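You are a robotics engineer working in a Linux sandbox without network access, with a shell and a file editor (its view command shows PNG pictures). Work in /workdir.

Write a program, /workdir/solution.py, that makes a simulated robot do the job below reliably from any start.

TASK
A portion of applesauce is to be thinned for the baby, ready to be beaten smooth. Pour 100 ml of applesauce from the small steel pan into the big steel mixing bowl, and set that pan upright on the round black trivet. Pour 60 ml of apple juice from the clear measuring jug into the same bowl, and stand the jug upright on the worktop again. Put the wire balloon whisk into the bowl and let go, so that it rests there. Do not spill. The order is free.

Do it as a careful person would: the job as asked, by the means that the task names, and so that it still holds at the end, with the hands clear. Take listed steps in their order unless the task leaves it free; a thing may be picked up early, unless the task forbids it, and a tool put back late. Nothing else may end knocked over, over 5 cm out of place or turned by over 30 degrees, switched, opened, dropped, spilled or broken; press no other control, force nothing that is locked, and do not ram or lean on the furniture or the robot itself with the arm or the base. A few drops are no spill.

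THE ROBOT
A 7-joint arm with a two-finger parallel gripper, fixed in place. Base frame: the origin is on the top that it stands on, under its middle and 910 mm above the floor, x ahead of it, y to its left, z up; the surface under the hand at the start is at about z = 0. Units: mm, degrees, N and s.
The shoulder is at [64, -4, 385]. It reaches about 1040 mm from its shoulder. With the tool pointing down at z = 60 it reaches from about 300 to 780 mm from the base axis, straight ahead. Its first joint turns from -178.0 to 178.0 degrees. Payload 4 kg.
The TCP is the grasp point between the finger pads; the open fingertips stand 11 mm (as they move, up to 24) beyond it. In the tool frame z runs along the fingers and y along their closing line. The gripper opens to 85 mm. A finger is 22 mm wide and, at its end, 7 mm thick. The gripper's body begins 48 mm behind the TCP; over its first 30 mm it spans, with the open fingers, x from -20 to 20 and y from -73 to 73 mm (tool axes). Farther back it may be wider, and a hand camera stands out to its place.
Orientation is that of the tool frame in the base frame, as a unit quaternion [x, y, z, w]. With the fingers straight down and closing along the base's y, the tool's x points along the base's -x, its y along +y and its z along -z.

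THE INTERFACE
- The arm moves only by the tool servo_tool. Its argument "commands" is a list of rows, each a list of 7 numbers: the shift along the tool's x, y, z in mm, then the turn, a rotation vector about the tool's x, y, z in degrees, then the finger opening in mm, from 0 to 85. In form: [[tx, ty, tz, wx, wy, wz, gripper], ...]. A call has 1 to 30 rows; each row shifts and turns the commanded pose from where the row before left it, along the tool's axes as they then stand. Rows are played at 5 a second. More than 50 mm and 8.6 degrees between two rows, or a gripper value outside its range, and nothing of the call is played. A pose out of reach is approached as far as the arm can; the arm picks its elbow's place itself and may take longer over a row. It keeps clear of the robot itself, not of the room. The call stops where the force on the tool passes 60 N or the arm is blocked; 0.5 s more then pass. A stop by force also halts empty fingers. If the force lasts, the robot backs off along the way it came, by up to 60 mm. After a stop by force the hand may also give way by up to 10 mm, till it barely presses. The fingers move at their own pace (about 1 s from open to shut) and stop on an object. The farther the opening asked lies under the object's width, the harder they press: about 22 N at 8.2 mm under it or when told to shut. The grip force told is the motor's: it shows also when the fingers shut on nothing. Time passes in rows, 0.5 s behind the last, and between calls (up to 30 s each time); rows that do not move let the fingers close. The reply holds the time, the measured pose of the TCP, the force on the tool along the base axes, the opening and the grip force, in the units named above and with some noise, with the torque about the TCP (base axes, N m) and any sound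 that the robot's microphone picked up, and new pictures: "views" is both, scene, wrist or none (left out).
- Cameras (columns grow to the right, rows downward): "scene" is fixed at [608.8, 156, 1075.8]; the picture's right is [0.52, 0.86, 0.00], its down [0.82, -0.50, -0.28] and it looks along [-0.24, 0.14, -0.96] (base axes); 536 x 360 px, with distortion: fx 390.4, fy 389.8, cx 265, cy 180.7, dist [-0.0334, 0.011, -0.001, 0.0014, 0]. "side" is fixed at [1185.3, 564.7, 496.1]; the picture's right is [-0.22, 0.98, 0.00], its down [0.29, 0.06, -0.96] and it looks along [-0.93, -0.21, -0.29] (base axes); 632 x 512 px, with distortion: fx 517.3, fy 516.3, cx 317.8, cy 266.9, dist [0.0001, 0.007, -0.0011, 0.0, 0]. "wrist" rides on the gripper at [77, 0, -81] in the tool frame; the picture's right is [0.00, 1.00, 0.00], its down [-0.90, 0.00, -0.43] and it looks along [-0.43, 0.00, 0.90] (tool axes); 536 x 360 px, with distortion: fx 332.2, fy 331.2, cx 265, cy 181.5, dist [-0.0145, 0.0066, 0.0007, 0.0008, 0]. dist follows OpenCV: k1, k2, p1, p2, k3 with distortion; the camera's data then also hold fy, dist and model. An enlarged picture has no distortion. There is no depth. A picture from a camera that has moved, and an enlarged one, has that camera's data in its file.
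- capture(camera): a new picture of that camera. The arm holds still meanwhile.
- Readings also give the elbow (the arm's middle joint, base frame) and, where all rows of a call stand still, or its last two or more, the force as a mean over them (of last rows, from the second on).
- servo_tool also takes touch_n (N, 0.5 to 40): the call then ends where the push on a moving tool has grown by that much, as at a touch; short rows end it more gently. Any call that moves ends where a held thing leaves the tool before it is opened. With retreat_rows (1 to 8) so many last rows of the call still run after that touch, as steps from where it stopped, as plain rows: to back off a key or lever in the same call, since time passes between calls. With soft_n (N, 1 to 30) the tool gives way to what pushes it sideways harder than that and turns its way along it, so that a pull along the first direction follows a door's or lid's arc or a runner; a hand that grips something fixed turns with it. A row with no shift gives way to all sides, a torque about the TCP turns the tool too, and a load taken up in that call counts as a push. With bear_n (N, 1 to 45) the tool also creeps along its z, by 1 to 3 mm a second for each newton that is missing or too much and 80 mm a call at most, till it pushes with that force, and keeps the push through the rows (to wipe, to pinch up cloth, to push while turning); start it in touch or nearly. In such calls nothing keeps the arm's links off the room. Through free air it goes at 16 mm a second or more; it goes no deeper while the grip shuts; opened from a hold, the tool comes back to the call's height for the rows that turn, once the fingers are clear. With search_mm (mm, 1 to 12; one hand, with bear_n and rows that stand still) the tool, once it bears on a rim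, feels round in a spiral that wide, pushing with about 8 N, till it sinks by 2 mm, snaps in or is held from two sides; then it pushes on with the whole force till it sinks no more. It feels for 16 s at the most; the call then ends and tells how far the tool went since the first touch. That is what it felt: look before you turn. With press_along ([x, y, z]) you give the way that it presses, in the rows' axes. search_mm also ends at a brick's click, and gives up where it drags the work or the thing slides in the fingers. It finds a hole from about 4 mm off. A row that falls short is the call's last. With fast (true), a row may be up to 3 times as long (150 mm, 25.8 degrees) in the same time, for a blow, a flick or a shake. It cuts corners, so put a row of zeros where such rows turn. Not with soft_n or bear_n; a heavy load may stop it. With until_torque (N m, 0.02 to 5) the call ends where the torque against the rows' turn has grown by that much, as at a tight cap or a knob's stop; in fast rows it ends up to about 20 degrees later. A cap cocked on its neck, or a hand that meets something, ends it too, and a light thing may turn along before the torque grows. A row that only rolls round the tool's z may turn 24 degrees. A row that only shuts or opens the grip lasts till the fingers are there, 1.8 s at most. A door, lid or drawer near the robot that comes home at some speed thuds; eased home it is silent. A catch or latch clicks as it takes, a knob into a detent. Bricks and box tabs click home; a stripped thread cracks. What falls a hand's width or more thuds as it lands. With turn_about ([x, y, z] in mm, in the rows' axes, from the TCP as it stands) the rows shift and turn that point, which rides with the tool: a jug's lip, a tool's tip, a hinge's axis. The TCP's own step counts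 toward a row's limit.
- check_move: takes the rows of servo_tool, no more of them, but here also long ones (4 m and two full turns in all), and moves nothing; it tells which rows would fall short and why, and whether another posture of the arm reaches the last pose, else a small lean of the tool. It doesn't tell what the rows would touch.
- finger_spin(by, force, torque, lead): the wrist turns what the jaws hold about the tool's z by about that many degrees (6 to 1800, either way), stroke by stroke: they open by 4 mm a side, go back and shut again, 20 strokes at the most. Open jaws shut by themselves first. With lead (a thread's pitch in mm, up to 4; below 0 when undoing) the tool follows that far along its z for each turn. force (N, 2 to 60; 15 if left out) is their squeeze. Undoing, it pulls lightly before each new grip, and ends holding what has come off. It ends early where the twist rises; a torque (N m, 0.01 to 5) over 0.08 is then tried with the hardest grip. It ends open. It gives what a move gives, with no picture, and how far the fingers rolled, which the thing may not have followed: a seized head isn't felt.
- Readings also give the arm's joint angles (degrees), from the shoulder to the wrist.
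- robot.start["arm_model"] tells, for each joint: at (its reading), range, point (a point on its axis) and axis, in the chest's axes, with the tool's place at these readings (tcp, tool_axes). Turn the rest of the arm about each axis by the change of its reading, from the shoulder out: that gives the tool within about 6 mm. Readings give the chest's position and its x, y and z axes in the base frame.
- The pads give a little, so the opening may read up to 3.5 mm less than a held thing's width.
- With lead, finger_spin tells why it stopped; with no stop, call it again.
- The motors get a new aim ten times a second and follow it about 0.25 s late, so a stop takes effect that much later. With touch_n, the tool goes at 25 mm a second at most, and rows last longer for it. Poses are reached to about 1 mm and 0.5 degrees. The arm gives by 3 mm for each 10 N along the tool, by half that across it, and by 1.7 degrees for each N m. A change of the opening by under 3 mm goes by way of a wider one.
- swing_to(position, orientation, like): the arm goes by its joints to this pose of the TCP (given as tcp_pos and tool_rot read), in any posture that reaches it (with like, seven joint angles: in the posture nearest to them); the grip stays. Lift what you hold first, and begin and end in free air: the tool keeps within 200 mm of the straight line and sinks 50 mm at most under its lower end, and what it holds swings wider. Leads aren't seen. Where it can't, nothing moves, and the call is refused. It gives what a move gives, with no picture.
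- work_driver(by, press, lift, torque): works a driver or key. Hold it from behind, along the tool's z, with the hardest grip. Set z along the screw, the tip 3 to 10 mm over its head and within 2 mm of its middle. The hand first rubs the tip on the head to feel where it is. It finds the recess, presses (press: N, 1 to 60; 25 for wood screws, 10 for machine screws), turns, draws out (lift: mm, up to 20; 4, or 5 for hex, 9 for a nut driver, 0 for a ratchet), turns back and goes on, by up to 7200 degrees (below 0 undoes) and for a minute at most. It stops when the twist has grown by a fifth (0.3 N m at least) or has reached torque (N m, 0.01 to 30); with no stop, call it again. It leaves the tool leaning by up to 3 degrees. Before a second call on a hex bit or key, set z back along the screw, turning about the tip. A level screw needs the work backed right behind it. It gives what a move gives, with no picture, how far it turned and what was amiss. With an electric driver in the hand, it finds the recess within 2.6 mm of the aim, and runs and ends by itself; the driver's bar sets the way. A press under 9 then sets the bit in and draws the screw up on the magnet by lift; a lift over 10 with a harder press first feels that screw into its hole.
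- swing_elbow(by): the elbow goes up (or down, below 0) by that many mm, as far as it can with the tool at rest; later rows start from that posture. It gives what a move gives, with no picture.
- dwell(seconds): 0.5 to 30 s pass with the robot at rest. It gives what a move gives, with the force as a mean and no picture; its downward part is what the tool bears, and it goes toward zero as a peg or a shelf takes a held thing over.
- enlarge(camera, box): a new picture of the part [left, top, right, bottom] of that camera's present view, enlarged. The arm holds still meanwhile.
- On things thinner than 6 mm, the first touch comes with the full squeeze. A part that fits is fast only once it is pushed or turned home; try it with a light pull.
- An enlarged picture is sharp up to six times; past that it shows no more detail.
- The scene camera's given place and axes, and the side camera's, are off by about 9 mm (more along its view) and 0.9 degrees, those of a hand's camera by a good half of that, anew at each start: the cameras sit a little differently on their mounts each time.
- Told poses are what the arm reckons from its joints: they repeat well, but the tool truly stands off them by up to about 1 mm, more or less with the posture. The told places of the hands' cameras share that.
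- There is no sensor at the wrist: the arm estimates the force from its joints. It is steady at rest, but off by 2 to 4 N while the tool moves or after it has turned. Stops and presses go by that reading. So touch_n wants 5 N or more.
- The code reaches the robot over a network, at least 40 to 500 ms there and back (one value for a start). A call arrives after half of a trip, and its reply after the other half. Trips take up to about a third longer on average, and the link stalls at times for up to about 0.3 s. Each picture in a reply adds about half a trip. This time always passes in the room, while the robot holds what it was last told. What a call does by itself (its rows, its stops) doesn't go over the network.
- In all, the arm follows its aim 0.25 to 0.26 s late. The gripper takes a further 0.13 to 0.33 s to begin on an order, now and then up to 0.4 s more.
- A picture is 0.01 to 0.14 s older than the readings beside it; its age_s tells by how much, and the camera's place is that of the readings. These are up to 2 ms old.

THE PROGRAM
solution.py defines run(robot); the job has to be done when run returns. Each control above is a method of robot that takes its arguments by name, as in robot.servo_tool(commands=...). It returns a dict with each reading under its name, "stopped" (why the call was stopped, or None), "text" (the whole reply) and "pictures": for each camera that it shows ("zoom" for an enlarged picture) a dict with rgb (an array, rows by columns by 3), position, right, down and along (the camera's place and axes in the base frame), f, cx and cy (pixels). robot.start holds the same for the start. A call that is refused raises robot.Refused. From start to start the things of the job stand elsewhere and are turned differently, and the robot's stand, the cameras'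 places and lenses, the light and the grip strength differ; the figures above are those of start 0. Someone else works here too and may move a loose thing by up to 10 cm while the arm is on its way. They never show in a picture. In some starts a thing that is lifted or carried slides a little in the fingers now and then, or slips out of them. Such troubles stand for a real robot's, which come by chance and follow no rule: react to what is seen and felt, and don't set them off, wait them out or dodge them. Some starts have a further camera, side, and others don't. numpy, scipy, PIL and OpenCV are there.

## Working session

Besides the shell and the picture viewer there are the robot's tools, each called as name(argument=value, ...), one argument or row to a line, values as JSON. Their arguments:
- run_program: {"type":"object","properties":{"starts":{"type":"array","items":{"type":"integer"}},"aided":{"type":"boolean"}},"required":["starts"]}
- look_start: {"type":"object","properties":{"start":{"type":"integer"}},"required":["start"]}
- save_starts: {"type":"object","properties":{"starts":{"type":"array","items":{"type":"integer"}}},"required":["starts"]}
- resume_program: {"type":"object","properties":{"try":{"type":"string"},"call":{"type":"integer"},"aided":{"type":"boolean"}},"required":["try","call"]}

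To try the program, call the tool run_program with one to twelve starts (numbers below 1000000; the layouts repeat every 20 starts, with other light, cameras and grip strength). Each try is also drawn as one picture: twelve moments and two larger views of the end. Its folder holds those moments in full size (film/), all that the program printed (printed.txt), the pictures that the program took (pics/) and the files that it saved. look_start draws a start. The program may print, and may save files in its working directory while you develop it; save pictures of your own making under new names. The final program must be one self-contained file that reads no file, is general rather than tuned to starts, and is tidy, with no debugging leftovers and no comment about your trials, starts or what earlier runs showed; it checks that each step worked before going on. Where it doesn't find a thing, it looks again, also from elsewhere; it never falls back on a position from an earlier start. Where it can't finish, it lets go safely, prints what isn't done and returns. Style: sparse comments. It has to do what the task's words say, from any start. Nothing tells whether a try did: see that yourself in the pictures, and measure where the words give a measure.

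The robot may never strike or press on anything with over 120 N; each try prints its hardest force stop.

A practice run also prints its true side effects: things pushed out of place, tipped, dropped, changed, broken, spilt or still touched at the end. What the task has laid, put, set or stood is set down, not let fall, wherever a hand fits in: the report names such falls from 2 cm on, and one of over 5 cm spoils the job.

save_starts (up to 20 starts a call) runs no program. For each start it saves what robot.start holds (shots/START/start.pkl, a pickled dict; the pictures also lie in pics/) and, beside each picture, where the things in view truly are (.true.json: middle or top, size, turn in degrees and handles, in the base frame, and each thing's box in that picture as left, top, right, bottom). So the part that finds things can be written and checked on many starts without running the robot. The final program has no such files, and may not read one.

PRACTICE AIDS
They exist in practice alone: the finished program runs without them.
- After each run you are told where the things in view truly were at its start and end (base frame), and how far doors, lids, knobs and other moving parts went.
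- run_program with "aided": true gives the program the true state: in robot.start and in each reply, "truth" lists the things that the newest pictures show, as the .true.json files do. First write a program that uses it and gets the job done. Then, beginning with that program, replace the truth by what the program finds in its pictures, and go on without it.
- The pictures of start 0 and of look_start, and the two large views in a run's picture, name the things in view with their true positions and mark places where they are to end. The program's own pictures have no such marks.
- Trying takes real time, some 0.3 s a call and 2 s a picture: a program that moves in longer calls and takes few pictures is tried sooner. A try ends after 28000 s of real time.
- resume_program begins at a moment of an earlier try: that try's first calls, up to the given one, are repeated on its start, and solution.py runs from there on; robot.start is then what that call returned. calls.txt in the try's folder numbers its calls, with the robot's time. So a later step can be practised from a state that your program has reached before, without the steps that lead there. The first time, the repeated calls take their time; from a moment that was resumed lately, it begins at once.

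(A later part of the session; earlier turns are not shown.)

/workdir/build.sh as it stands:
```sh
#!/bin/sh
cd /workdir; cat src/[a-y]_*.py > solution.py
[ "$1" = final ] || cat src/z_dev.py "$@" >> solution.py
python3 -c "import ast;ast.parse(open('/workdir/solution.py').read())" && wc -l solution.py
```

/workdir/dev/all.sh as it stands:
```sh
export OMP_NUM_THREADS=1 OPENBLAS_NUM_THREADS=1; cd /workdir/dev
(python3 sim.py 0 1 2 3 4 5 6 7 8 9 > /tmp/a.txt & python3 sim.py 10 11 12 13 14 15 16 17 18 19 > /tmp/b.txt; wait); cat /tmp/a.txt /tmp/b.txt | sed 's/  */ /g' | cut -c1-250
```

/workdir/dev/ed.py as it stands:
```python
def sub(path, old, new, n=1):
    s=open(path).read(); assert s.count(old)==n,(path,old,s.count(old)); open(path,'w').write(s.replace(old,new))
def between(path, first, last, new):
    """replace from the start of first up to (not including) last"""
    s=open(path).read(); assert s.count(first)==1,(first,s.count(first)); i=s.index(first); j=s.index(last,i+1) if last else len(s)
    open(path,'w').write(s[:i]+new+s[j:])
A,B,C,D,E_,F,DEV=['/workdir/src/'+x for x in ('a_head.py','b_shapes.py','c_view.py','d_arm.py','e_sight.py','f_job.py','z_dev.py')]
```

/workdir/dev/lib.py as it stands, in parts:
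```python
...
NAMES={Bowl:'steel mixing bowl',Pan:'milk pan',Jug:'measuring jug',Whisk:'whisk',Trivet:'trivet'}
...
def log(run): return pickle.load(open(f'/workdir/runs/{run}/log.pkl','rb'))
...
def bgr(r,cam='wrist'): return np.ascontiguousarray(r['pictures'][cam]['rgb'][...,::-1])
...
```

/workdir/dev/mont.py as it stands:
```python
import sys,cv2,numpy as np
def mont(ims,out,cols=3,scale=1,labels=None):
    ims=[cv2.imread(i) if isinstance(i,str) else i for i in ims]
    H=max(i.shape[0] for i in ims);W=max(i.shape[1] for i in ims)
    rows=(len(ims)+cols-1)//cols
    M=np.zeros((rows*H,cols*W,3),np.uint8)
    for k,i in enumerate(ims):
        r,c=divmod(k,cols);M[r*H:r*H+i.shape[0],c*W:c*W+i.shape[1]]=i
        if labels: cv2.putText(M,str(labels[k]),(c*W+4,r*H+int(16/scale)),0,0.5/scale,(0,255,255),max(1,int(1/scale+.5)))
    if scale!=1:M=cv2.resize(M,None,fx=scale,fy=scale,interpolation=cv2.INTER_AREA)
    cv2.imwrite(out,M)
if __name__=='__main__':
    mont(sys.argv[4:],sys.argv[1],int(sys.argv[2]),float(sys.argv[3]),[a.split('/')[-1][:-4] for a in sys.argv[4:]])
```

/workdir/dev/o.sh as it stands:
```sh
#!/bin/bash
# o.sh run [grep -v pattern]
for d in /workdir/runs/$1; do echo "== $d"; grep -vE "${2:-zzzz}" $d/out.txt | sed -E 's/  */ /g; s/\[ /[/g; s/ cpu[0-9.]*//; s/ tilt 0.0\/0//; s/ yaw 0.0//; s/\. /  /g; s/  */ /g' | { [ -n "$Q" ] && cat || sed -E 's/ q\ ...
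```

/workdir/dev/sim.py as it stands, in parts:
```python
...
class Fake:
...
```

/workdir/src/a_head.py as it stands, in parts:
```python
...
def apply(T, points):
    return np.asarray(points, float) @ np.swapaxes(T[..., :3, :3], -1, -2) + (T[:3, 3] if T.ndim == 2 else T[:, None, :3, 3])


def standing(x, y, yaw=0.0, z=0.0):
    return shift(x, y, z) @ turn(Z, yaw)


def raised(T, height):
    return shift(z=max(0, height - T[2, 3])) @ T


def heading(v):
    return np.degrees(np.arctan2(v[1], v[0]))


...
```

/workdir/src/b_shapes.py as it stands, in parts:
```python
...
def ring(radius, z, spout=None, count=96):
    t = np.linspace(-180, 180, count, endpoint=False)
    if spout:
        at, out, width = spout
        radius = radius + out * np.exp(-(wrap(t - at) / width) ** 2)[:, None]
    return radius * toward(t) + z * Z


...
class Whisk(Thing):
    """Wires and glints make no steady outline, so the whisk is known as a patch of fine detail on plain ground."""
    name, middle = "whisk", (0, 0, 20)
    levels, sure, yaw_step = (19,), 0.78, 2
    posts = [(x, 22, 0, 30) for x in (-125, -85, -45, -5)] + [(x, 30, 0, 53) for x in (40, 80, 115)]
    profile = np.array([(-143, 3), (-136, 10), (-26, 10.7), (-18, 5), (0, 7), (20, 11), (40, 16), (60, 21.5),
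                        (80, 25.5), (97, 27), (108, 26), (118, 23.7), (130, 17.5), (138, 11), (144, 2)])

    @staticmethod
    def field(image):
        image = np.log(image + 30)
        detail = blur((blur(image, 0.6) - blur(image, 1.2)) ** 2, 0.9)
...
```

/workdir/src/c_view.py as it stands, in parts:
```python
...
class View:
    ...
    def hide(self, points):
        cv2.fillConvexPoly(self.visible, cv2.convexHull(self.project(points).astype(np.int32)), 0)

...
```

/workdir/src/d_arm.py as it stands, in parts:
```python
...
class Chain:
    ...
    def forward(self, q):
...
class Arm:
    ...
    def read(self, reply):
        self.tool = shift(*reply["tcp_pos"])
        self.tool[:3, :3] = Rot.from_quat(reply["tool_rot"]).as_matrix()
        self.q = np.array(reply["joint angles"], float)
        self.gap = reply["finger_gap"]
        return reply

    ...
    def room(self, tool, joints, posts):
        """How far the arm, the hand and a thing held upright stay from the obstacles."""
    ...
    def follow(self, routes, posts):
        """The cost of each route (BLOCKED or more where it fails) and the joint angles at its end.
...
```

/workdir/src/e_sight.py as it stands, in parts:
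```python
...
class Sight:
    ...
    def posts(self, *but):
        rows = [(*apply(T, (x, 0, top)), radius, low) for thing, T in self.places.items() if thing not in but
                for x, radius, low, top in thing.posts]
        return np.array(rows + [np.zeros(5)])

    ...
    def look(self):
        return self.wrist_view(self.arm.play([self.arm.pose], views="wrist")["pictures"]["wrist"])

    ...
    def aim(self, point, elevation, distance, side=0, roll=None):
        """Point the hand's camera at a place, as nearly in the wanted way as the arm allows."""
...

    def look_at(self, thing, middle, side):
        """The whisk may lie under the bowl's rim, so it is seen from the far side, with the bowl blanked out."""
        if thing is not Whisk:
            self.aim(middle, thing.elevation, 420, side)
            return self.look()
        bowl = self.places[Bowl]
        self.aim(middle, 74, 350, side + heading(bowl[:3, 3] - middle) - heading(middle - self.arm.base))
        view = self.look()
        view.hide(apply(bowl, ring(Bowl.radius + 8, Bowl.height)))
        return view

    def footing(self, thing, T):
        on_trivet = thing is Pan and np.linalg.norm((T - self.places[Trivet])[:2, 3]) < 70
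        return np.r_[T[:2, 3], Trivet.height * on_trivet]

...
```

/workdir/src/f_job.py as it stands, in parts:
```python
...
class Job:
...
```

View /tmp/m6.png

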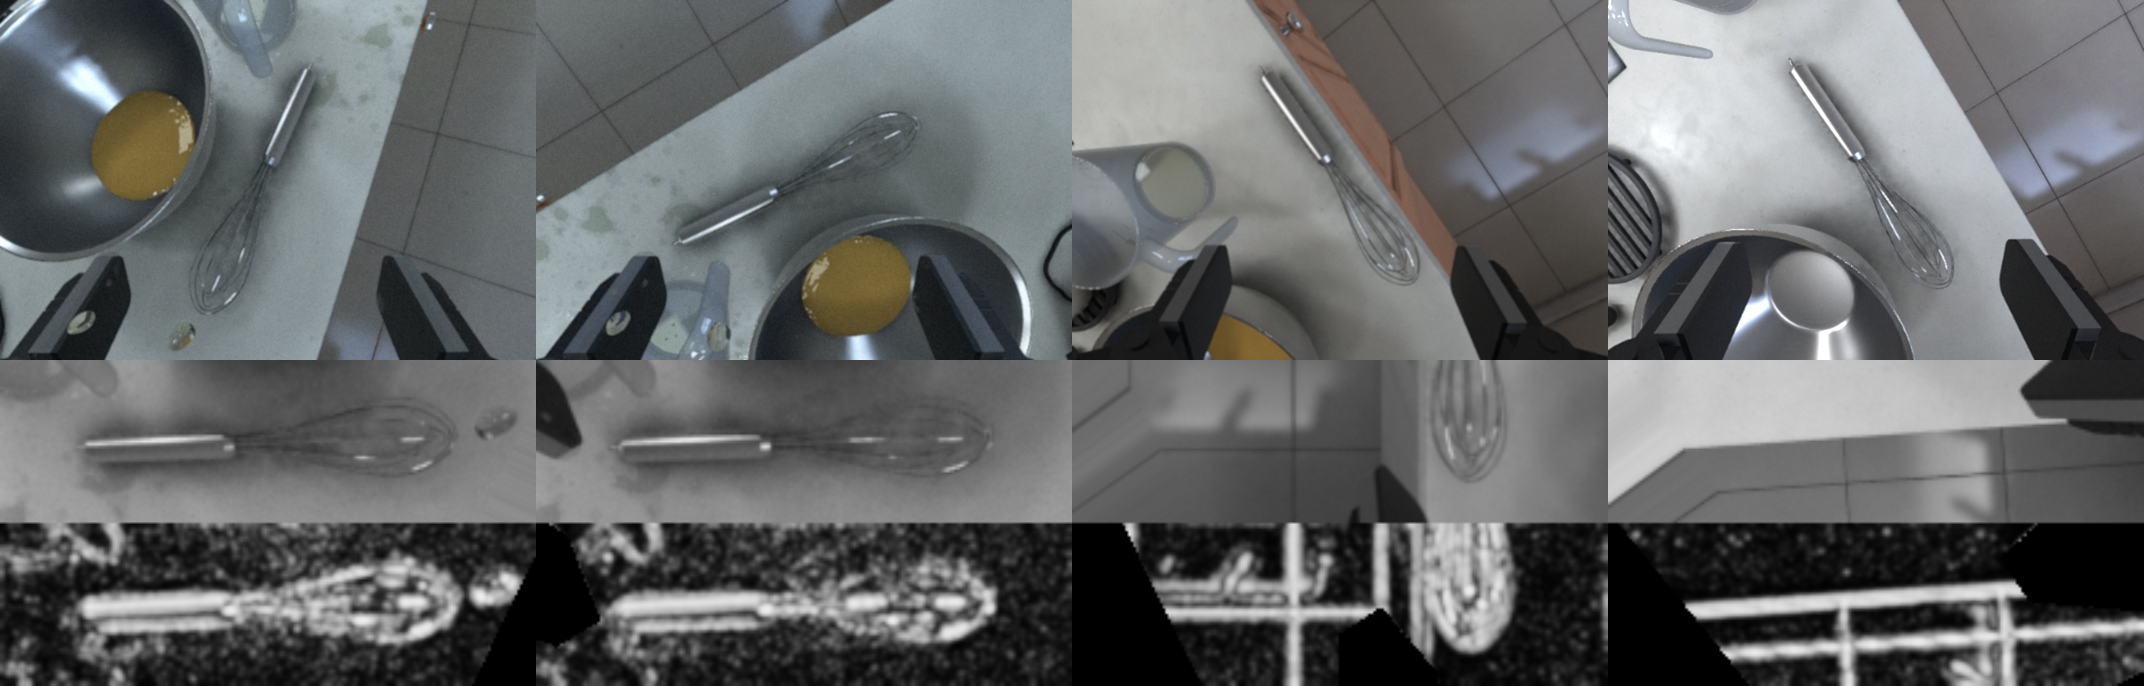

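```bash
cd /workdir/dev; python3 - <<'EOF'
from ed import *
sub(B,"(19,), 0.78, 2","(19,), 0.75, 2")
between(E_,"    def look_at(self","    def footing",'''    def look_at(self, thing, middle, side):
        """The whisk may lie under the bowl's rim, so it is seen from the far side, with the vessels blanked out."""
        if thing is not Whisk:
            self.aim(middle, thing.elevation, 420, side)
            return self.look()
        self.aim(middle, 74, 350, side + heading(self.places[Bowl][:3, 3] - middle) - heading(middle - self.arm.base))
        view = self.look()
        for vessel in self.places.keys() & {Bowl, Jug}:
            bulk = [ring(radius + 8, z) + x * X for x, radius, *heights in vessel.posts for z in heights]
            view.hide(apply(self.places[vessel], np.concatenate(bulk)))
        return view

''')
EOF
sh all.sh | cut -c1-200; cd ..; ./build.sh
```

```text
0 305s J3max82 P90@-167 put@-107 P48@-107 pour-30 put@-100 J70@52 put[339 656]@-73 J72@-73 pour-40 put[339 657]@-108 W90@-90 put@-135 [] 8
1 270s J3max83 P90@25 put@-65 P48@-65 pour-30 put@-100 J72@-103 pour-40 put[343 645]@-132 W90@-80 put@-120 [] 6
2 274s J3max82 P48@-103 pour-30 put@-100 J70@-22 put[343 648]@-114 J72@-114 pour-30 put[343 648]@-120 W90@-90 put@-135 [] 6
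3 275s J3max83 P48@-49 pour-20 put@-100 J70@4 put[342 665]@-113 J72@-113 pour-30 put[342 665]@-108 W90@-90 put@-135 [] 7
4 235s J3max82 P48@-94 pour-30 put@-100 J72@-91 pour-40 put[339 643]@-108 W90@-90 put@-135 [] 5
5 276s J3max81 P48@-35 pour-20 put@-100 J70@61 put[340 641]@-154 J72@-154 pour120 put[340 641]@168 W90@-90 put@-135 [] 7
6 274s J3max82 P48@-86 pour-30 put@-100 J70@155 put[364 636]@-116 J72@-116 pour-30 put[364 636]@-132 W90@-90 put@-135 [] 6
7 319s J3max82 P90@172 put@-68 P48@-68 pour-30 put@-100 J70@3 put[330 682]@-112 J72@-112 pour-30 put[330 683]@-108 W90@-90 put@-135 [] 8
8 353s J3max67 P90@155 put@-70 P48@-70 pour-30 put@-100 J55@-2 put[339 693]@-22 J70@-22 put[339 692]@-112 J72@-112 pour-30 put[339 693]@-108 W90@-90 put@-120 [] 8
9 309s J3max82 P90@79 put@-71 P48@-71 pour-30 put@-100 J70@-62 put[345 639]@-114 J72@-114 pour-30 put[345 639]@-120 W90@-90 put@-135 [] 7
10 275s J3max83 P48@-10 pour-40 put@-100 J70@46 put[340 654]@-93 J72@-93 pour-40 put[340 655]@-132 W78@-78 put@-120 [] 7
11 236s J3max82 P48@-60 pour-30 put@-100 J72@-130 pour-30 put[338 658]@-96 W90@-86 put@-135 [] 5
12 275s J3max68 P48@-39 pour-30 put@-100 J42@36 put[343 696]@-72 J72@-72 pour-30 put[343 696]@-120 W90@-90 put@-120 [] 7
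13 265s J3max74 P90@-136 put@-106 P48@-106 pour-30 put@-116 J72@-89 pour-40 put[414 699]@-144 W90@-90 put@-135 [] 5
14 275s J3max82 P48@-67 pour-30 put@-100 J70@76 put[338 642]@-153 J72@-153 pour120 put[338 642]@168 W90@-90 put@-135 [] 7
15 275s J3max81 P48@-101 pour-30 put@-100 J70@156 put[343 647]@-114 J72@-114 pour-30 put[343 647]@-96 W78@-90 put@-0 [] 7
16 281s J3max70 P90@-180 put@-60 P48@-60 pour-30 put@-100 J72@-111 pour-30 put[348 695]@-120 W90@-90 put@-120 [] 6
17 275s J3max81 P48@-95 pour-30 put@-100 J70@56 put[346 640]@-74 J72@-74 pour-40 put[346 640]@-120 W90@-90 put@-135 [] 7
18 273s J3max82 P48@-70 pour-30 put@-100 J70@-24 put[338 655]@-113 J72@-113 pour-30 put[338 655]@-108 W90@-90 put@-135 [] 6
19 273s J3max68 P48@-65 pour-30 put@-100 J70@164 put[338 704]@-112 J72@-112 pour-30 put[338 704]@-108 W90@-90 put@-120 [] 6
1603 solution.py
```

run_program(
  starts=[200,205,207,208,212,213,214,219],
  aided=true,
)

```text
start 200: the program ran to its end; ended at 500 s after 189 calls; force stops 0; side effects: none; picture: runs/025_start200/film.png
truly, at the start (base frame, mm): milk pan middle [447.0, 140.0, 49.0], turned -167.0 degrees; steel mixing bowl middle [310.0, 390.0, 63.0], turned -90.0 degrees; trivet top [130.0, 610.0, 18.0], turned -90.0 degrees; measuring jug middle [368.0, 717.0, 73.0], turned 52.0 degrees; main worktop top [110.0, 114.0, 0.0], turned -90.0 degrees; whisk middle [510.0, 420.0, 27.0], turned -90.0 degrees
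truly, at the end (base frame, mm): milk pan middle [114.0, 537.0, 67.0], turned -101.0 degrees; steel mixing bowl middle [310.0, 390.0, 63.0], turned -90.0 degrees; trivet top [130.0, 610.0, 18.0], turned -90.0 degrees; measuring jug middle [334.0, 631.0, 73.0], turned -120.0 degrees; main worktop top [110.0, 114.0, 0.0], turned -90.0 degrees; whisk middle [339.0, 435.0, 98.0], turned -121.0 degrees; blender rotor middle [157.0, 346.0, 32.0], turned to 0.0 degrees (shut 0.0, open 360.0)
truly, parts that move: front right burner knob turns from 0 (shut) to 245 (open) degrees: 230 at the start, 230 to 230 on the way, 230 at the end; back right burner knob turns from 0 (shut) to 245 (open) degrees: 0 at the start, 0 to 0 on the way, 0 at the end; blender button slides from 0 (shut) to 3 (open) mm: -0 at the start, -0 to -0 on the way, -0 at the end; blender rotor turns from 0 (shut) to 360 (open) degrees: 0 at the start, 0 to 0 on the way, 0 at the end; dial turns from 0 (shut) to 355 (open) degrees: 0 at the start, 0 to 0 on the way, 0 at the end
applesauce: the pan slipped out of the fingers
applesauce in the bowl: 0 ml (measured)
applesauce in the bowl: 100 ml (reckoned)
apple juice in the bowl: 43 ml
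apple juice in the bowl: 58 ml
end 189 499.6

start 205: the program ran to its end; ended at 345 s after 138 calls; force stops 0; side effects: none; picture: runs/025_start205/film.png
truly, at the start (base frame, mm): milk pan middle [457.0, 87.0, 49.0], turned -35.0 degrees; steel mixing bowl middle [310.0, 390.0, 63.0], turned -90.0 degrees; trivet top [130.0, 610.0, 18.0], turned -90.0 degrees; measuring jug middle [487.0, 684.0, 73.0], turned 61.0 degrees; main worktop top [110.0, 114.0, 0.0], turned -90.0 degrees; whisk middle [510.0, 420.0, 27.0], turned -90.0 degrees
truly, at the end (base frame, mm): milk pan middle [114.0, 537.0, 67.0], turned -100.0 degrees; steel mixing bowl middle [310.0, 390.0, 63.0], turned -90.0 degrees; trivet top [130.0, 610.0, 18.0], turned -90.0 degrees; measuring jug middle [325.0, 644.0, 73.0], turned 168.0 degrees; main worktop top [110.0, 114.0, 0.0], turned -90.0 degrees; whisk middle [339.0, 435.0, 98.0], turned -121.0 degrees; blender rotor middle [157.0, 346.0, 32.0], turned to 0.0 degrees (shut 0.0, open 360.0)
truly, parts that move: front right burner knob turns from 0 (shut) to 245 (open) degrees: 230 at the start, 230 to 230 on the way, 230 at the end; back right burner knob turns from 0 (shut) to 245 (open) degrees: 0 at the start, 0 to 0 on the way, 0 at the end; blender rotor turns from 0 (shut) to 360 (open) degrees: 0 at the start, 0 to 0 on the way, 0 at the end; blender button slides from 0 (shut) to 3 (open) mm: -0 at the start, -0 to -0 on the way, -0 at the end
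applesauce in the bowl: 105 ml (measured)
apple juice in the bowl: 59 ml
end 138 345.4

start 207: the program ran to its end; ended at 445 s after 158 calls; force stops 0; side effects: none; picture: runs/025_start207/film.png
truly, at the start (base frame, mm): milk pan middle [416.0, 40.0, 49.0], turned 172.0 degrees; steel mixing bowl middle [310.0, 390.0, 63.0], turned -90.0 degrees; trivet top [130.0, 610.0, 18.0], turned -90.0 degrees; measuring jug middle [355.0, 733.0, 73.0], turned 3.0 degrees; main worktop top [110.0, 114.0, 0.0], turned -90.0 degrees; whisk middle [510.0, 420.0, 27.0], turned -90.0 degrees
truly, at the end (base frame, mm): milk pan middle [115.0, 538.0, 67.0], turned -100.0 degrees; steel mixing bowl middle [310.0, 390.0, 63.0], turned -90.0 degrees; trivet top [130.0, 610.0, 18.0], turned -90.0 degrees; measuring jug middle [322.0, 683.0, 73.0], turned -108.0 degrees; main worktop top [110.0, 114.0, 0.0], turned -90.0 degrees; whisk middle [327.0, 441.0, 98.0], turned -106.0 degrees
truly, parts that move: front right burner knob turns from 0 (shut) to 245 (open) degrees: 230 at the start, 230 to 230 on the way, 230 at the end; back right burner knob turns from 0 (shut) to 245 (open) degrees: 0 at the start, 0 to 0 on the way, 0 at the end; blender rotor turns from 0 (shut) to 360 (open) degrees: 0 at the start, 0 to 0 on the way, 0 at the end; blender button slides from 0 (shut) to 3 (open) mm: -0 at the start, -0 to -0 on the way, -0 at the end; dial turns from 0 (shut) to 355 (open) degrees: 0 at the start, 0 to 0 on the way, 0 at the end
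applesauce in the bowl: 103 ml (measured)
apple juice in the bowl: 47 ml
apple juice in the bowl: 57 ml
end 158 444.8

start 208: the program ran to its end; ended at 502 s after 178 calls; force stops 0; side effects: none; picture: runs/025_start208/film.png
truly, at the start (base frame, mm): milk pan middle [433.0, 136.0, 49.0], turned 155.0 degrees; steel mixing bowl middle [310.0, 440.0, 63.0], turned -90.0 degrees; trivet top [130.0, 660.0, 18.0], turned -90.0 degrees; measuring jug middle [504.0, 772.0, 73.0], turned -2.0 degrees; whisk middle [510.0, 470.0, 27.0], turned -90.0 degrees; blender rotor middle [158.0, 396.0, 32.0], turned to 0.0 degrees (shut 0.0, open 360.0); hand blender middle [-9.0, 329.0, 30.0], turned 112.0 degrees
truly, at the end (base frame, mm): milk pan middle [115.0, 587.0, 67.0], turned -100.0 degrees; steel mixing bowl middle [310.0, 440.0, 63.0], turned -90.0 degrees; trivet top [130.0, 660.0, 18.0], turned -90.0 degrees; measuring jug middle [338.0, 685.0, 73.0], turned -109.0 degrees; main worktop top [110.0, 164.0, 0.0], turned -90.0 degrees; whisk middle [329.0, 491.0, 98.0], turned -108.0 degrees; blender rotor middle [158.0, 396.0, 32.0], turned to 0.0 degrees (shut 0.0, open 360.0)
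truly, parts that move: blender rotor turns from 0 (shut) to 360 (open) degrees: 0 at the start, 0 to 0 on the way, 0 at the end; front right burner knob turns from 0 (shut) to 245 (open) degrees: 230 at the start, 230 to 230 on the way, 230 at the end; blender button slides from 0 (shut) to 3 (open) mm: -0 at the start, -0 to -0 on the way, -0 at the end; dial turns from 0 (shut) to 355 (open) degrees: 0 at the start, 0 to 0 on the way, 0 at the end; back right burner knob turns from 0 (shut) to 245 (open) degrees: 0 at the start, 0 to 0 on the way, 0 at the end
applesauce in the bowl: 102 ml (measured)
apple juice in the bowl: 43 ml
apple juice in the bowl: 58 ml
end 178 502.2

start 212: the program ran to its end; ended at 521 s after 172 calls; force stops 0; side effects: none; picture: runs/025_start212/film.png
truly, at the start (base frame, mm): milk pan middle [452.0, 88.0, 49.0], turned -39.0 degrees; steel mixing bowl middle [310.0, 440.0, 63.0], turned -90.0 degrees; trivet top [130.0, 660.0, 18.0], turned -90.0 degrees; measuring jug middle [395.0, 745.0, 73.0], turned 36.0 degrees; whisk middle [510.0, 470.0, 27.0], turned -90.0 degrees; blender rotor middle [157.0, 396.0, 32.0], turned to 0.0 degrees (shut 0.0, open 360.0); hand blender middle [-9.0, 329.0, 30.0], turned 112.0 degrees; potato masher middle [-76.0, 550.0, 29.0], turned -90.0 degrees; blender button middle [-130.0, 281.0, 58.0], slid to -0.0 (shut 0.0, open 3.0)
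truly, at the end (base frame, mm): milk pan middle [114.0, 587.0, 67.0], turned -100.0 degrees; steel mixing bowl middle [310.0, 440.0, 63.0], turned -90.0 degrees; trivet top [130.0, 660.0, 18.0], turned -90.0 degrees; measuring jug middle [335.0, 682.0, 73.0], turned -120.0 degrees; main worktop top [110.0, 164.0, 0.0], turned -90.0 degrees; whisk middle [347.0, 479.0, 98.0], turned -135.0 degrees; blender rotor middle [157.0, 396.0, 32.0], turned to 0.0 degrees (shut 0.0, open 360.0)
truly, parts that move: blender rotor turns from 0 (shut) to 360 (open) degrees: 0 at the start, 0 to 0 on the way, 0 at the end; blender button slides from 0 (shut) to 3 (open) mm: -0 at the start, -0 to -0 on the way, -0 at the end; front right burner knob turns from 0 (shut) to 245 (open) degrees: 230 at the start, 230 to 230 on the way, 230 at the end; back right burner knob turns from 0 (shut) to 245 (open) degrees: 0 at the start, 0 to 0 on the way, 0 at the end; dial turns from 0 (shut) to 355 (open) degrees: 0 at the start, 0 to 0 on the way, 0 at the end
applesauce: the pan slipped out of the fingers
applesauce in the bowl: 101 ml (measured)
apple juice in the bowl: 44 ml
apple juice in the bowl: 63 ml
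whisk: the whisk is no longer where it was
end 172 520.2

start 213: the program ran to its end; ended at 937 s after 351 calls; force stops 0; side effects: none; picture: runs/025_start213/film.png
truly, at the start (base frame, mm): milk pan middle [442.0, 47.0, 49.0], turned -136.0 degrees; steel mixing bowl middle [310.0, 390.0, 63.0], turned -90.0 degrees; trivet top [210.0, 641.0, 18.0], turned -96.0 degrees; measuring jug middle [424.0, 704.0, 73.0], turned -89.0 degrees; main worktop top [110.0, 114.0, 0.0], turned -90.0 degrees; whisk middle [510.0, 420.0, 27.0], turned -90.0 degrees; potato masher middle [-76.0, 500.0, 29.0], turned -90.0 degrees; blender rotor middle [157.0, 346.0, 32.0], turned to 0.0 degrees (shut 0.0, open 360.0); hand blender middle [-9.0, 279.0, 30.0], turned 112.0 degrees; blender button middle [-130.0, 231.0, 58.0], slid to -0.0 (shut 0.0, open 3.0)
truly, at the end (base frame, mm): milk pan middle [479.0, 33.0, 49.0], turned -105.0 degrees; steel mixing bowl middle [310.0, 390.0, 63.0], turned -90.0 degrees; trivet top [210.0, 641.0, 18.0], turned -96.0 degrees; measuring jug middle [421.0, 688.0, 73.0], turned -60.0 degrees; main worktop top [110.0, 114.0, 0.0], turned -90.0 degrees; whisk middle [338.0, 436.0, 98.0], turned -121.0 degrees; blender rotor middle [157.0, 346.0, 32.0], turned to 0.0 degrees (shut 0.0, open 360.0)
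truly, parts that move: blender rotor turns from 0 (shut) to 360 (open) degrees: 0 at the start, 0 to 0 on the way, 0 at the end; blender button slides from 0 (shut) to 3 (open) mm: -0 at the start, -0 to -0 on the way, -0 at the end; front right burner knob turns from 0 (shut) to 245 (open) degrees: 230 at the start, 230 to 230 on the way, 230 at the end; back right burner knob turns from 0 (shut) to 245 (open) degrees: 0 at the start, 0 to 0 on the way, 0 at the end; dial turns from 0 (shut) to 355 (open) degrees: 0 at the start, 0 to 0 on the way, 0 at the end
 the arm finds no clear way
applesauce in the bowl: 103 ml (measured)
applesauce: the arm finds no clear way
applesauce in the bowl: 103 ml (measured)
applesauce: the arm finds no clear way
applesauce in the bowl: 103 ml (measured)
applesauce: the arm finds no clear way
applesauce in the bowl: 103 ml (measured)
applesauce: the arm finds no clear way
applesauce in the bowl: 103 ml (measured)
applesauce: the arm finds no clear way
applesauce in the bowl: 103 ml (measured)
applesauce: the arm finds no clear way
applesauce in the bowl: 103 ml (measured)
applesauce: the arm finds no clear way
applesauce in the bowl: 103 ml (measured)
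applesauce: the arm finds no clear way
applesauce in the bowl: 104 ml (measured)
applesauce: the arm finds no clear way
Not done: pouring the applesauce and setting its pan on the trivet
apple juice in the bowl: 42 ml
apple juice in the bowl: 60 ml
end 351 936.3

start 214: the program ran to its end; ended at 433 s after 172 calls; force stops 0; side effects: none; picture: runs/025_start214/film.png
truly, at the start (base frame, mm): milk pan middle [424.0, -30.0, 49.0], turned -67.0 degrees; steel mixing bowl middle [310.0, 390.0, 63.0], turned -90.0 degrees; trivet top [130.0, 610.0, 18.0], turned -90.0 degrees; measuring jug middle [442.0, 726.0, 73.0], turned 76.0 degrees; main worktop top [110.0, 114.0, 0.0], turned -90.0 degrees; whisk middle [510.0, 420.0, 27.0], turned -90.0 degrees; blender rotor middle [157.0, 346.0, 32.0], turned to 0.0 degrees (shut 0.0, open 360.0)
truly, at the end (base frame, mm): milk pan middle [114.0, 538.0, 67.0], turned -100.0 degrees; steel mixing bowl middle [310.0, 390.0, 63.0], turned -90.0 degrees; trivet top [130.0, 610.0, 18.0], turned -90.0 degrees; measuring jug middle [335.0, 636.0, 73.0], turned -108.0 degrees; main worktop top [110.0, 114.0, 0.0], turned -90.0 degrees; whisk middle [338.0, 436.0, 98.0], turned -121.0 degrees; blender rotor middle [157.0, 346.0, 32.0], turned to 0.0 degrees (shut 0.0, open 360.0)
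truly, parts that move: blender rotor turns from 0 (shut) to 360 (open) degrees: 0 at the start, 0 to 0 on the way, 0 at the end; front right burner knob turns from 0 (shut) to 245 (open) degrees: 230 at the start, 230 to 230 on the way, 230 at the end; blender button slides from 0 (shut) to 3 (open) mm: -0 at the start, -0 to -0 on the way, -0 at the end; dial turns from 0 (shut) to 355 (open) degrees: 0 at the start, 0 to 0 on the way, 0 at the end; back right burner knob turns from 0 (shut) to 245 (open) degrees: 0 at the start, 0 to 0 on the way, 0 at the end
applesauce in the bowl: 101 ml (measured)
apple juice in the bowl: 42 ml
apple juice in the bowl: 58 ml
whisk: the whisk is no longer where it was
end 172 432.6

start 219: the program ran to its end; ended at 396 s after 155 calls; force stops 0; side effects: none; picture: runs/025_start219/film.png
truly, at the start (base frame, mm): milk pan middle [406.0, 128.0, 49.0], turned -65.0 degrees; steel mixing bowl middle [310.0, 440.0, 63.0], turned -90.0 degrees; trivet top [130.0, 660.0, 18.0], turned -90.0 degrees; measuring jug middle [374.0, 768.0, 73.0], turned 164.0 degrees; main worktop top [110.0, 164.0, 0.0], turned -90.0 degrees; whisk middle [510.0, 470.0, 27.0], turned -90.0 degrees; blender rotor middle [158.0, 396.0, 32.0], turned to 0.0 degrees (shut 0.0, open 360.0); blender plug middle [220.0, 103.0, 69.0], turned 180.0 degrees
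truly, at the end (base frame, mm): milk pan middle [114.0, 588.0, 67.0], turned -100.0 degrees; steel mixing bowl middle [310.0, 440.0, 63.0], turned -90.0 degrees; trivet top [130.0, 660.0, 18.0], turned -90.0 degrees; measuring jug middle [332.0, 694.0, 73.0], turned -120.0 degrees; main worktop top [110.0, 164.0, 0.0], turned -90.0 degrees; whisk middle [337.0, 486.0, 98.0], turned -121.0 degrees; blender rotor middle [158.0, 396.0, 32.0], turned to 0.0 degrees (shut 0.0, open 360.0)
truly, parts that move: blender rotor turns from 0 (shut) to 360 (open) degrees: 0 at the start, 0 to 0 on the way, 0 at the end; front right burner knob turns from 0 (shut) to 245 (open) degrees: 230 at the start, 230 to 230 on the way, 230 at the end; blender button slides from 0 (shut) to 3 (open) mm: -0 at the start, -0 to -0 on the way, -0 at the end; dial turns from 0 (shut) to 355 (open) degrees: 0 at the start, 0 to 0 on the way, 0 at the end; back right burner knob turns from 0 (shut) to 245 (open) degrees: 0 at the start, 0 to 0 on the way, 0 at the end
applesauce in the bowl: 99 ml (measured)
apple juice in the bowl: 44 ml
apple juice in the bowl: 58 ml
whisk: the whisk is no longer where it was
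end 155 395.7
```

```bash
cd /workdir; Q=1 sh dev/o.sh '025_start213' ' lid moved' | head -60; cd dev; cat > t50.py <<'EOF'
from sim import *
L=log('025_start213')
for n,(w,r) in enumerate(L):
    if 'put_back' in w: break
w,r=L[n-1]; print(n,w); r2=L[n][1]
j=Job(Fake(L[0][1],None)); a=j.arm; a.read(r); a.held=Pan; a.grip=r2['grip']; j.places.update({t:r2['places'][t.name] for t in NAMES if t.name in r2['places']})
print({t.name:T[:3,3] for t,T in j.places.items()}, a.pose)
x,y,_=j.places[Trivet][:3,3]; posts=j.sight.posts(Pan,Trivet)
for yaw in range(-180,180,8):
    T=standing(x,y,yaw,18); route=[raised(T,170),T]
    c0,q=a.follow([route],posts[-1:]); c1,_=a.follow([route],posts)
    if c0[0]<1000: print(yaw,c0,c1,[round(float(a.room((T@a.grip)[None],a.chain.forward(q)[2],j.sight.posts(*[u for u in NAMES if u is not t]))[0])) for t in (Bowl,Jug,Whisk)])
EOF
python3 t50.py
```

```text
== /workdir/runs/025_start213
 #2 t23 find trivet err [-2.9 1.6 0 ] q[61 56 -9 36 -17 94 112]
 #8 t39 find mixing bowl err [1.3 0.7 0 ] q[32 24 -8 79 -21 86 122]
 #10 t46 find pan err [0.6 0.4 0 ] yaw 0.7 q[-57 9 -8 124 -40 70 155]
 #11 t46 calibrate_scene [4.6 -5.1 -2.3] q[-57 9 -8 124 -40 70 155]
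 #14 t70 recheck pan err [-0.4 -0 0 ] yaw 0.7 q[4 31 2 122 -1 28 -137]
 #16 t74 recheck pan err [-0.9 -0.5 0 ] yaw 0.2 q[5 36 2 123 -2 21 -137]
 #18 t80 take pan pitch 90 err [-0.9 -0.5 0 ] yaw 0.2 gap 24.4 F 24.0 q[4 44 1 124 -3 12 -135]
 #22 t89 let_go q[-11 24 -13 105 6 52 -110]
 #25 t97 find pan err [-0 0.3 0 ] yaw 1.0 q[62 11 9 121 42 67 -151]
 #28 t118 recheck pan err [-0.2 0.8 0 ] yaw 0.5 q[-52 53 -22 109 -33 41 140]
 #30 t121 recheck pan err [0.2 0.7 0 ] yaw 0.5 q[-51 57 -23 111 -37 35 143]
 !! #31 t125 milk pan moved [475 27 49.] -106.0 -> [476 30 49.] -105.0 tilt 2
 #32 t127 take pan pitch 48 err [-0.8 -2.3 -0 ] yaw 0.5 tilt 0.0/2 gap 24.7 F 24.0 q[-48 63 -26 112 -38 27 144]
 #34 t130 fit_held [] err [-0.1 0.3 -0.2] yaw 0.5 tilt 0.1/2 gap 24.7 q[-48 59 -26 113 -38 30 142]
 #36 t139 bring_to_bowl -30 q[15 60 -30 61 -12 82 119]
 #37 t140 fit_held [] err [-1.7 -0.1 -2.3] yaw -0.1 tilt 3.0/2 gap 24.7 q[15 61 -30 61 -12 82 119]
 #39 t141 watch mixing bowl 0.0 err [1.3 0.7 0 ] q[15 61 -30 61 -12 82 119]
 #41 t146 fit_held [] err [0.1 0.8 -2 ] yaw -0.2 tilt 29.6/29 gap 24.7 q[-3 58 -43 90 -16 46 148]
 #47 t162 watch mixing bowl 0.0 err [1.3 0.7 0 ] q[24 69 -38 44 -2 86 107]
 #49 t164 sauce_in_bowl 102.62738927261351 q[24 69 -38 44 -2 86 107]
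applesauce in the bowl: 103 ml (measured)
 #50 t165 fit_held [] err [-1.2 -0.3 -3.7] yaw 0.1 tilt 0.1/0 gap 24.7 q[24 69 -38 44 -2 86 107]
applesauce: the arm finds no clear way
 #57 t186 let_go q[-46 25 -15 103 7 53 102]
 #60 t193 find mixing bowl err [1.6 0.6 0 ] q[32 25 -9 77 -20 87 121]
 #62 t195 sauce_in_bowl 102.96865322175408 q[32 25 -9 77 -20 87 121]
applesauce in the bowl: 103 ml (measured)
 #64 t201 find pan err [0.1 1 0 ] q[-57 12 -12 120 -41 67 151]
 #67 t212 recheck pan err [-0.5 1.1 0 ] yaw -0.5 q[-52 53 -22 110 -34 41 141]
 #69 t216 recheck pan err [-0.5 1.4 0 ] yaw -0.5 q[-51 57 -23 111 -36 36 142]
 !! #70 t220 milk pan moved [476 26 49.] -105.0 -> [477 31 49.] -105.0 tilt 2
 #71 t222 take pan pitch 48 err [-2.5 -4.6 -0 ] yaw 0.5 tilt 0.0/2 gap 24.7 F 23.3 q[-48 63 -26 111 -38 27 144]
 #73 t225 fit_held [] err [-0.9 0.4 -0.9] yaw 0.5 tilt 0.5/2 gap 24.7 q[-47 58 -25 113 -40 30 144]
applesauce: the arm finds no clear way
 #81 t245 let_go q[-37 25 -1 102 1 53 110]
 #84 t252 find mixing bowl err [1.4 0.4 0 ] q[31 25 -9 77 -20 87 121]
 #86 t254 sauce_in_bowl 103.17098668617928 q[31 25 -9 77 -20 87 121]
applesauce in the bowl: 103 ml (measured)
 #88 t260 find pan err [0.6 0.2 0 ] yaw 0.2 q[-56 12 -11 120 -41 67 151]
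 #91 t271 recheck pan err [-0.4 0.6 0 ] yaw -0.3 q[-52 53 -22 109 -33 42 140]
 #93 t275 recheck pan err [-0.6 0.5 0 ] yaw -0.3 q[-50 57 -24 110 -35 36 142]
 !! #94 t279 milk pan moved [477 28 49.] -105.0 -> [478 32 49.] -105.0 tilt 2
 #95 t282 take pan pitch 48 err [-1.6 -3.5 0 ] yaw -0.3 tilt 0.0/2 gap 24.7 F 23.5 q[-48 63 -26 111 -39 27 145]
 #97 t284 fit_held [] err [-0 2.7 -4.1] yaw 0.5 tilt 4.9/2 gap 24.7 q[-48 59 -27 113 -39 29 143]
applesauce: the arm finds no clear way
 !! #103 t299 milk pan moved [477 27 53.] -105.0 -> [476 26 49.] -105.0 tilt 0
 #105 t304 let_go q[-34 24 0 104 0 53 108]
 #108 t312 find mixing bowl err [1.4 0.7 0 ] q[31 25 -10 77 -20 87 121]
 #110 t314 sauce_in_bowl 103.34729258598767 q[31 25 -10 77 -20 87 121]
applesauce in the bowl: 103 ml (measured)
 #112 t320 find pan err [0.9 0.1 0 ] yaw 0.4 q[-57 12 -12 120 -41 67 150]
 #115 t331 recheck pan err [0.2 0.5 0 ] yaw -0.1 q[-52 53 -22 109 -33 42 140]
 #117 t335 recheck pan err [0.1 0.5 0 ] yaw -0.2 q[-50 57 -23 110 -35 36 142]
 !! #118 t339 milk pan moved [476 26 49.] -105.0 -> [477 29 49.] -105.0 tilt 2
 #119 t341 take pan pitch 48 err [-1.9 -3.5 -0 ] yaw 0.8 tilt 0.0/2 gap 24.7 F 23.5 q[-48 63 -27 111 -38 27 144]
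 #121 t344 fit_held [] err [-1.1 1.4 -2 ] yaw 0.9 tilt 1.9/2 gap 24.7 q[-48 59 -26 112 -38 30 142]
applesauce: the arm finds no clear way
 #129 t364 let_go q[-36 24 -2 103 1 53 109]
 #132 t372 find mixing bowl err [1.4 0.6 0 ] q[31 25 -10 77 -20 87 121]
52 applesauce>move
{'mixing bowl': array([311.31, 390.71,   0.  ]), 'pan': array([499.27,  99.39,   0.  ]), 'jug': array([411.96, 718.09,   0.  ]), 'whisk': array([247.9 , 559.19,   0.  ]), 'trivet': array([211.02, 641.97,   0.  ])} [[  0.87   0.5   -0.   346.41]
 [ -0.5    0.87   0.   541.04]
 [  0.    -0.     1.   169.94]
 [  0.     0.     0.     1.  ]]
-124 [5.13] [1007.08] [7, 7, -29]
-116 [1.22] [1005.21] [6, 44, -29]
-108 [1.29] [1005.27] [-11, 83, -29]
-100 [1.29] [1005.28] [-22, 83, -29]
-92 [1.21] [1005.2] [-32, 83, -29]
-84 [1.14] [1005.14] [-35, 83, -29]
-76 [1.07] [1005.07] [-40, 83, -29]
-68 [0.98] [1004.98] [-43, 83, -29]
-60 [0.89] [1004.89] [-39, 83, -29]
-52 [0.82] [1004.81] [-35, 69, -29]
-44 [0.75] [1004.73] [-30, 49, -29]
-36 [0.68] [1004.67] [-22, 31, -29]
-28 [0.62] [1004.61] [-10, 16, -29]
-20 [0.63] [1004.61] [8, 9, -29]
```

```bash
cd /workdir; sh dev/o.sh '025_start200' ' lid moved' | head -50; sh dev/o.sh '025_start21[249]' ' lid moved' | grep -E "==|whisk|slip|!!"
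```

```text
== /workdir/runs/025_start200
 #2 t23 find trivet err [-0.6 -1.8 0 ]
 #8 t38 find mixing bowl err [1.5 0.1 0 ]
 #10 t44 find pan err [0.7 1.3 -0 ] yaw 0.3
 #11 t44 calibrate_scene [7.1 -14.8 -5 ]
 #14 t62 recheck pan err [0.1 1.6 -0 ] yaw 0.5
 #16 t65 recheck pan err [0.6 1.6 -0 ] yaw 0.5
 #18 t71 take pan pitch 90 err [0.6 0.6 -0 ] yaw 0.5 gap 24.5 F 41.8
 #22 t82 let_go
 #25 t90 find pan err [0.4 0.1 0 ] yaw 0.4
 #28 t100 recheck pan err [0.1 0.6 0 ] yaw -0.1
 #30 t103 recheck pan err [0.2 0.6 0 ]
 !! #31 t107 milk pan moved [497 83 49.] -106.0 -> [499 87 49.] -106.0 tilt 2
 #32 t109 take pan pitch 48 err [-1.8 -3.4 -0 ] tilt 0.0/2 gap 24.8 F 41.6
 #34 t112 fit_held [] err [-1 1 -0.1] yaw -0.2 tilt 1.3/2 gap 24.8
 #35 t115 applesauce>take_pan>lift>move: stopped in row 11: the held thing left the tool; the commanded pose is now the measured one [] F[0.1, 0.3, -1.0]
applesauce: the pan slipped out of the fingers
 #41 t127 find mixing bowl err [1.4 0.3 0 ]
 #43 t133 find pan err [0.2 0.2 0 ] yaw 0.5
 #46 t143 recheck pan err [-0 0.9 0 ] yaw 0.1
 #48 t146 recheck pan err [-0.2 1.3 0 ] yaw -0.0
 !! #49 t150 milk pan moved [502 81 49.] -106.0 -> [504 87 49.] -106.0 tilt 2
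 #50 t152 take pan pitch 48 err [-1.2 -4.7 -0 ] yaw -0.0 tilt 0.0/2 gap 24.8 F 42.2
 #52 t155 fit_held [] err [-0 1.8 -1.4] yaw -0.1 tilt 4.3/2 gap 24.8
 #54 t163 bring_to_bowl -30
 #55 t164 fit_held [] err [-0.8 -0.4 -1.1] yaw -0.2 tilt 5.2/5 gap 24.8
 #57 t165 watch mixing bowl 0.0 err [1.4 0.3 0 ]
 #59 t170 fit_held [] err [0.5 -0.9 0.6] yaw -0.7 tilt 29.9/30 gap 24.8
 #65 t184 watch mixing bowl 0.0 err [1.4 0.3 0 ]
 #67 t186 sauce_in_bowl 0.0
applesauce in the bowl: 0 ml (measured)
 #68 t187 fit_held [] err [-1 0.3 -2.7] yaw -0.3 tilt 1.7/1 gap 24.8
 #69 t191 bring_to_bowl -50
 #70 t192 fit_held [] err [0.6 -0.3 -0.4] yaw 0.4 tilt 1.8/0 gap 24.8
 #72 t193 watch mixing bowl 0.0 err [1.4 0.3 0 ]
 #74 t197 fit_held [] err [-0.1 -0.7 0.6] yaw -0.6 tilt 29.9/30 gap 24.8
 #80 t214 watch mixing bowl 0.0 err [1.4 0.3 0 ]
 #82 t215 sauce_in_bowl None
applesauce in the bowl: 100 ml (reckoned)
 #83 t216 fit_held [] err [1.6 -2.6 3.6] yaw -0.3 tilt 2.7/2 gap 24.8
 #86 t223 fit_held [] err [0.7 1.8 -1.7] yaw 0.3 tilt 3.7/3 gap 24.8
 #88 t225 watch trivet 0.0 err [1.2 0.9 0 ]
 #90 t229 fit_held [] err [-0.4 0.8 -0.7] yaw 0.2 tilt 0.8/1 gap 24.8
 #94 t240 let_go
 #97 t251 find pan err [0.8 -0.6 -0 ] yaw 0.3
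 #99 t255 watch trivet 0.0 err [1.2 0.9 0 ]
 #101 t259 find mixing bowl err [1.3 -0 0 ]
 #105 t273 find jug err [2.3 3.3 -0 ] yaw -0.2
 #108 t282 recheck jug err [0.9 1.7 -0 ] yaw -0.1
 #110 t285 recheck jug err [0.8 1.5 -0 ] yaw -0.2
== /workdir/runs/025_start212
 !! #18 t69 milk pan moved [452 89 49.] -39.0 -> [449 92 49.] -39.0 tilt 2
applesauce: the pan slipped out of the fingers
 !! #33 t109 milk pan moved [448 92 49.] -39.0 -> [444 94 49.] -38.0 tilt 2
 !! #85 t247 measuring jug moved [347 681 74.] -73.0 -> [346 678 73.] -74.0 tilt 0
 #136 t413 whisk_rests False
 #138 t420 find whisk err [-3 -5.9 -0 ] yaw -2.0
 #141 t428 recheck whisk err [-2 -5.9 -0 ] yaw -2.0
 !! #142 t431 whisk moved [510 470 27.] -90.0 -> [501 529 27.] -90.0 tilt 0
whisk: the whisk is no longer where it was
 #148 t445 whisk_rests False
 #152 t459 find whisk err [-1 -6.9 0 ]
 #155 t468 recheck whisk err [-0 -6.9 0 ]
 #157 t472 recheck whisk err [-0 -6.9 0 ]
 #159 t478 take whisk pitch 78 err [-1 -5.9 0 ] yaw 1.0 gap 20.0 F 41.0
 !! #167 t496 whisk moved [350 480 106.] -136.0 -> [347 479 98.] -135.0 tilt 40
 #172 t520 whisk_rests True
== /workdir/runs/025_start214
 !! #17 t61 milk pan moved [424 -30 49.] -67.0 -> [423 -26 49.] -67.0 tilt 2
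 !! #45 t114 milk pan moved [114 538 71.] -100.0 -> [114 538 67.] -100.0 tilt 0
 !! #65 t170 measuring jug moved [442 726 73.] 76.0 -> [443 731 73.] 81.0 tilt 0
 !! #71 t183 measuring jug moved [319 634 78.] -145.0 -> [317 629 73.] -139.0 tilt 0
 #122 t321 whisk_rests False
 #124 t327 find whisk err [-2.4 -4.9 -0 ] yaw -2.0
 #127 t335 recheck whisk err [-1.4 -5 -0 ] yaw -2.0
 !! #128 t337 whisk moved [510 420 27.] -90.0 -> [489 373 27.] -91.0 tilt 0
whisk: the whisk is no longer where it was
 #134 t350 whisk_rests False
 #138 t360 find whisk err [-0.4 -6 -0 ] yaw -1.0
 #141 t368 recheck whisk err [-0.4 -6 -0 ] yaw -1.0
 #143 t371 recheck whisk err [-0.4 -6 -0 ] yaw -1.0
 #145 t376 take whisk pitch 90 err [-2.4 -6 -0 ] gap 20.8 F 29.4
 #152 t390 find whisk err [-2.3 -3.8 0 ] yaw -2.0
 #155 t397 recheck whisk err [-1.3 -3.9 0 ] yaw -2.0
 #157 t400 recheck whisk err [-1.3 -3.9 0 ] yaw -2.0
 #159 t405 take whisk pitch 90 err [-1.3 -4.9 0 ] gap 20.0 F 29.5
 !! #167 t419 whisk moved [338 436 106.] -120.0 -> [338 436 98.] -121.0 tilt 39
 #172 t433 whisk_rests True
== /workdir/runs/025_start219
 !! #17 t62 milk pan moved [406 128 49.] -65.0 -> [404 132 49.] -65.0 tilt 2
 !! #65 t169 measuring jug moved [374 768 73.] 164.0 -> [378 770 74.] 160.0 tilt 2
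 #122 t318 whisk_rests False
 #124 t324 find whisk err [-1.4 -6.4 -0 ] yaw -2.0
 !! #126 t331 whisk moved [510 470 27.] -90.0 -> [526 427 27.] -90.0 tilt 0
 !! #127 t332 whisk moved [526 427 27.] -90.0 -> [531 409 27.] -90.0 tilt 0
whisk: the whisk is no longer where it was
 #131 t341 whisk_rests False
 #135 t351 find whisk err [-2.4 -5.4 -0 ] yaw -2.0
 #138 t359 recheck whisk err [-2.4 -5.4 -0 ] yaw -2.0
 #140 t362 recheck whisk err [-1.4 -5.5 -0 ] yaw -2.0
 #142 t367 take whisk pitch 90 err [-0.4 -6.5 -0 ] gap 20.2 F 28.5
 !! #150 t382 whisk moved [339 488 107.] -121.0 -> [337 486 98.] -121.0 tilt 39
 #155 t396 whisk_rests True
```

```bash
cd /workdir/dev; python3 - <<'EOF'
from lib import *
L=log('025_start200'); ims=[]
for n,c in ((43,'wrist'),(59,'wrist'),(64,'wrist'),(67,'zoom'),(65,'scene'),(74,'wrist'),(79,'wrist'),(82,'zoom'),(101,'wrist')):
    r=L[n][1]; im=cv2.resize(bgr(r,c),(600,400)); cv2.putText(im,str(n),(5,20),0,.7,(0,255,255),2); ims.append(im)
cv2.imwrite('/tmp/m6.png',np.vstack([np.hstack(ims[k:k+3]) for k in (0,3,6)]))
EOF
```

```text
(no output)
```

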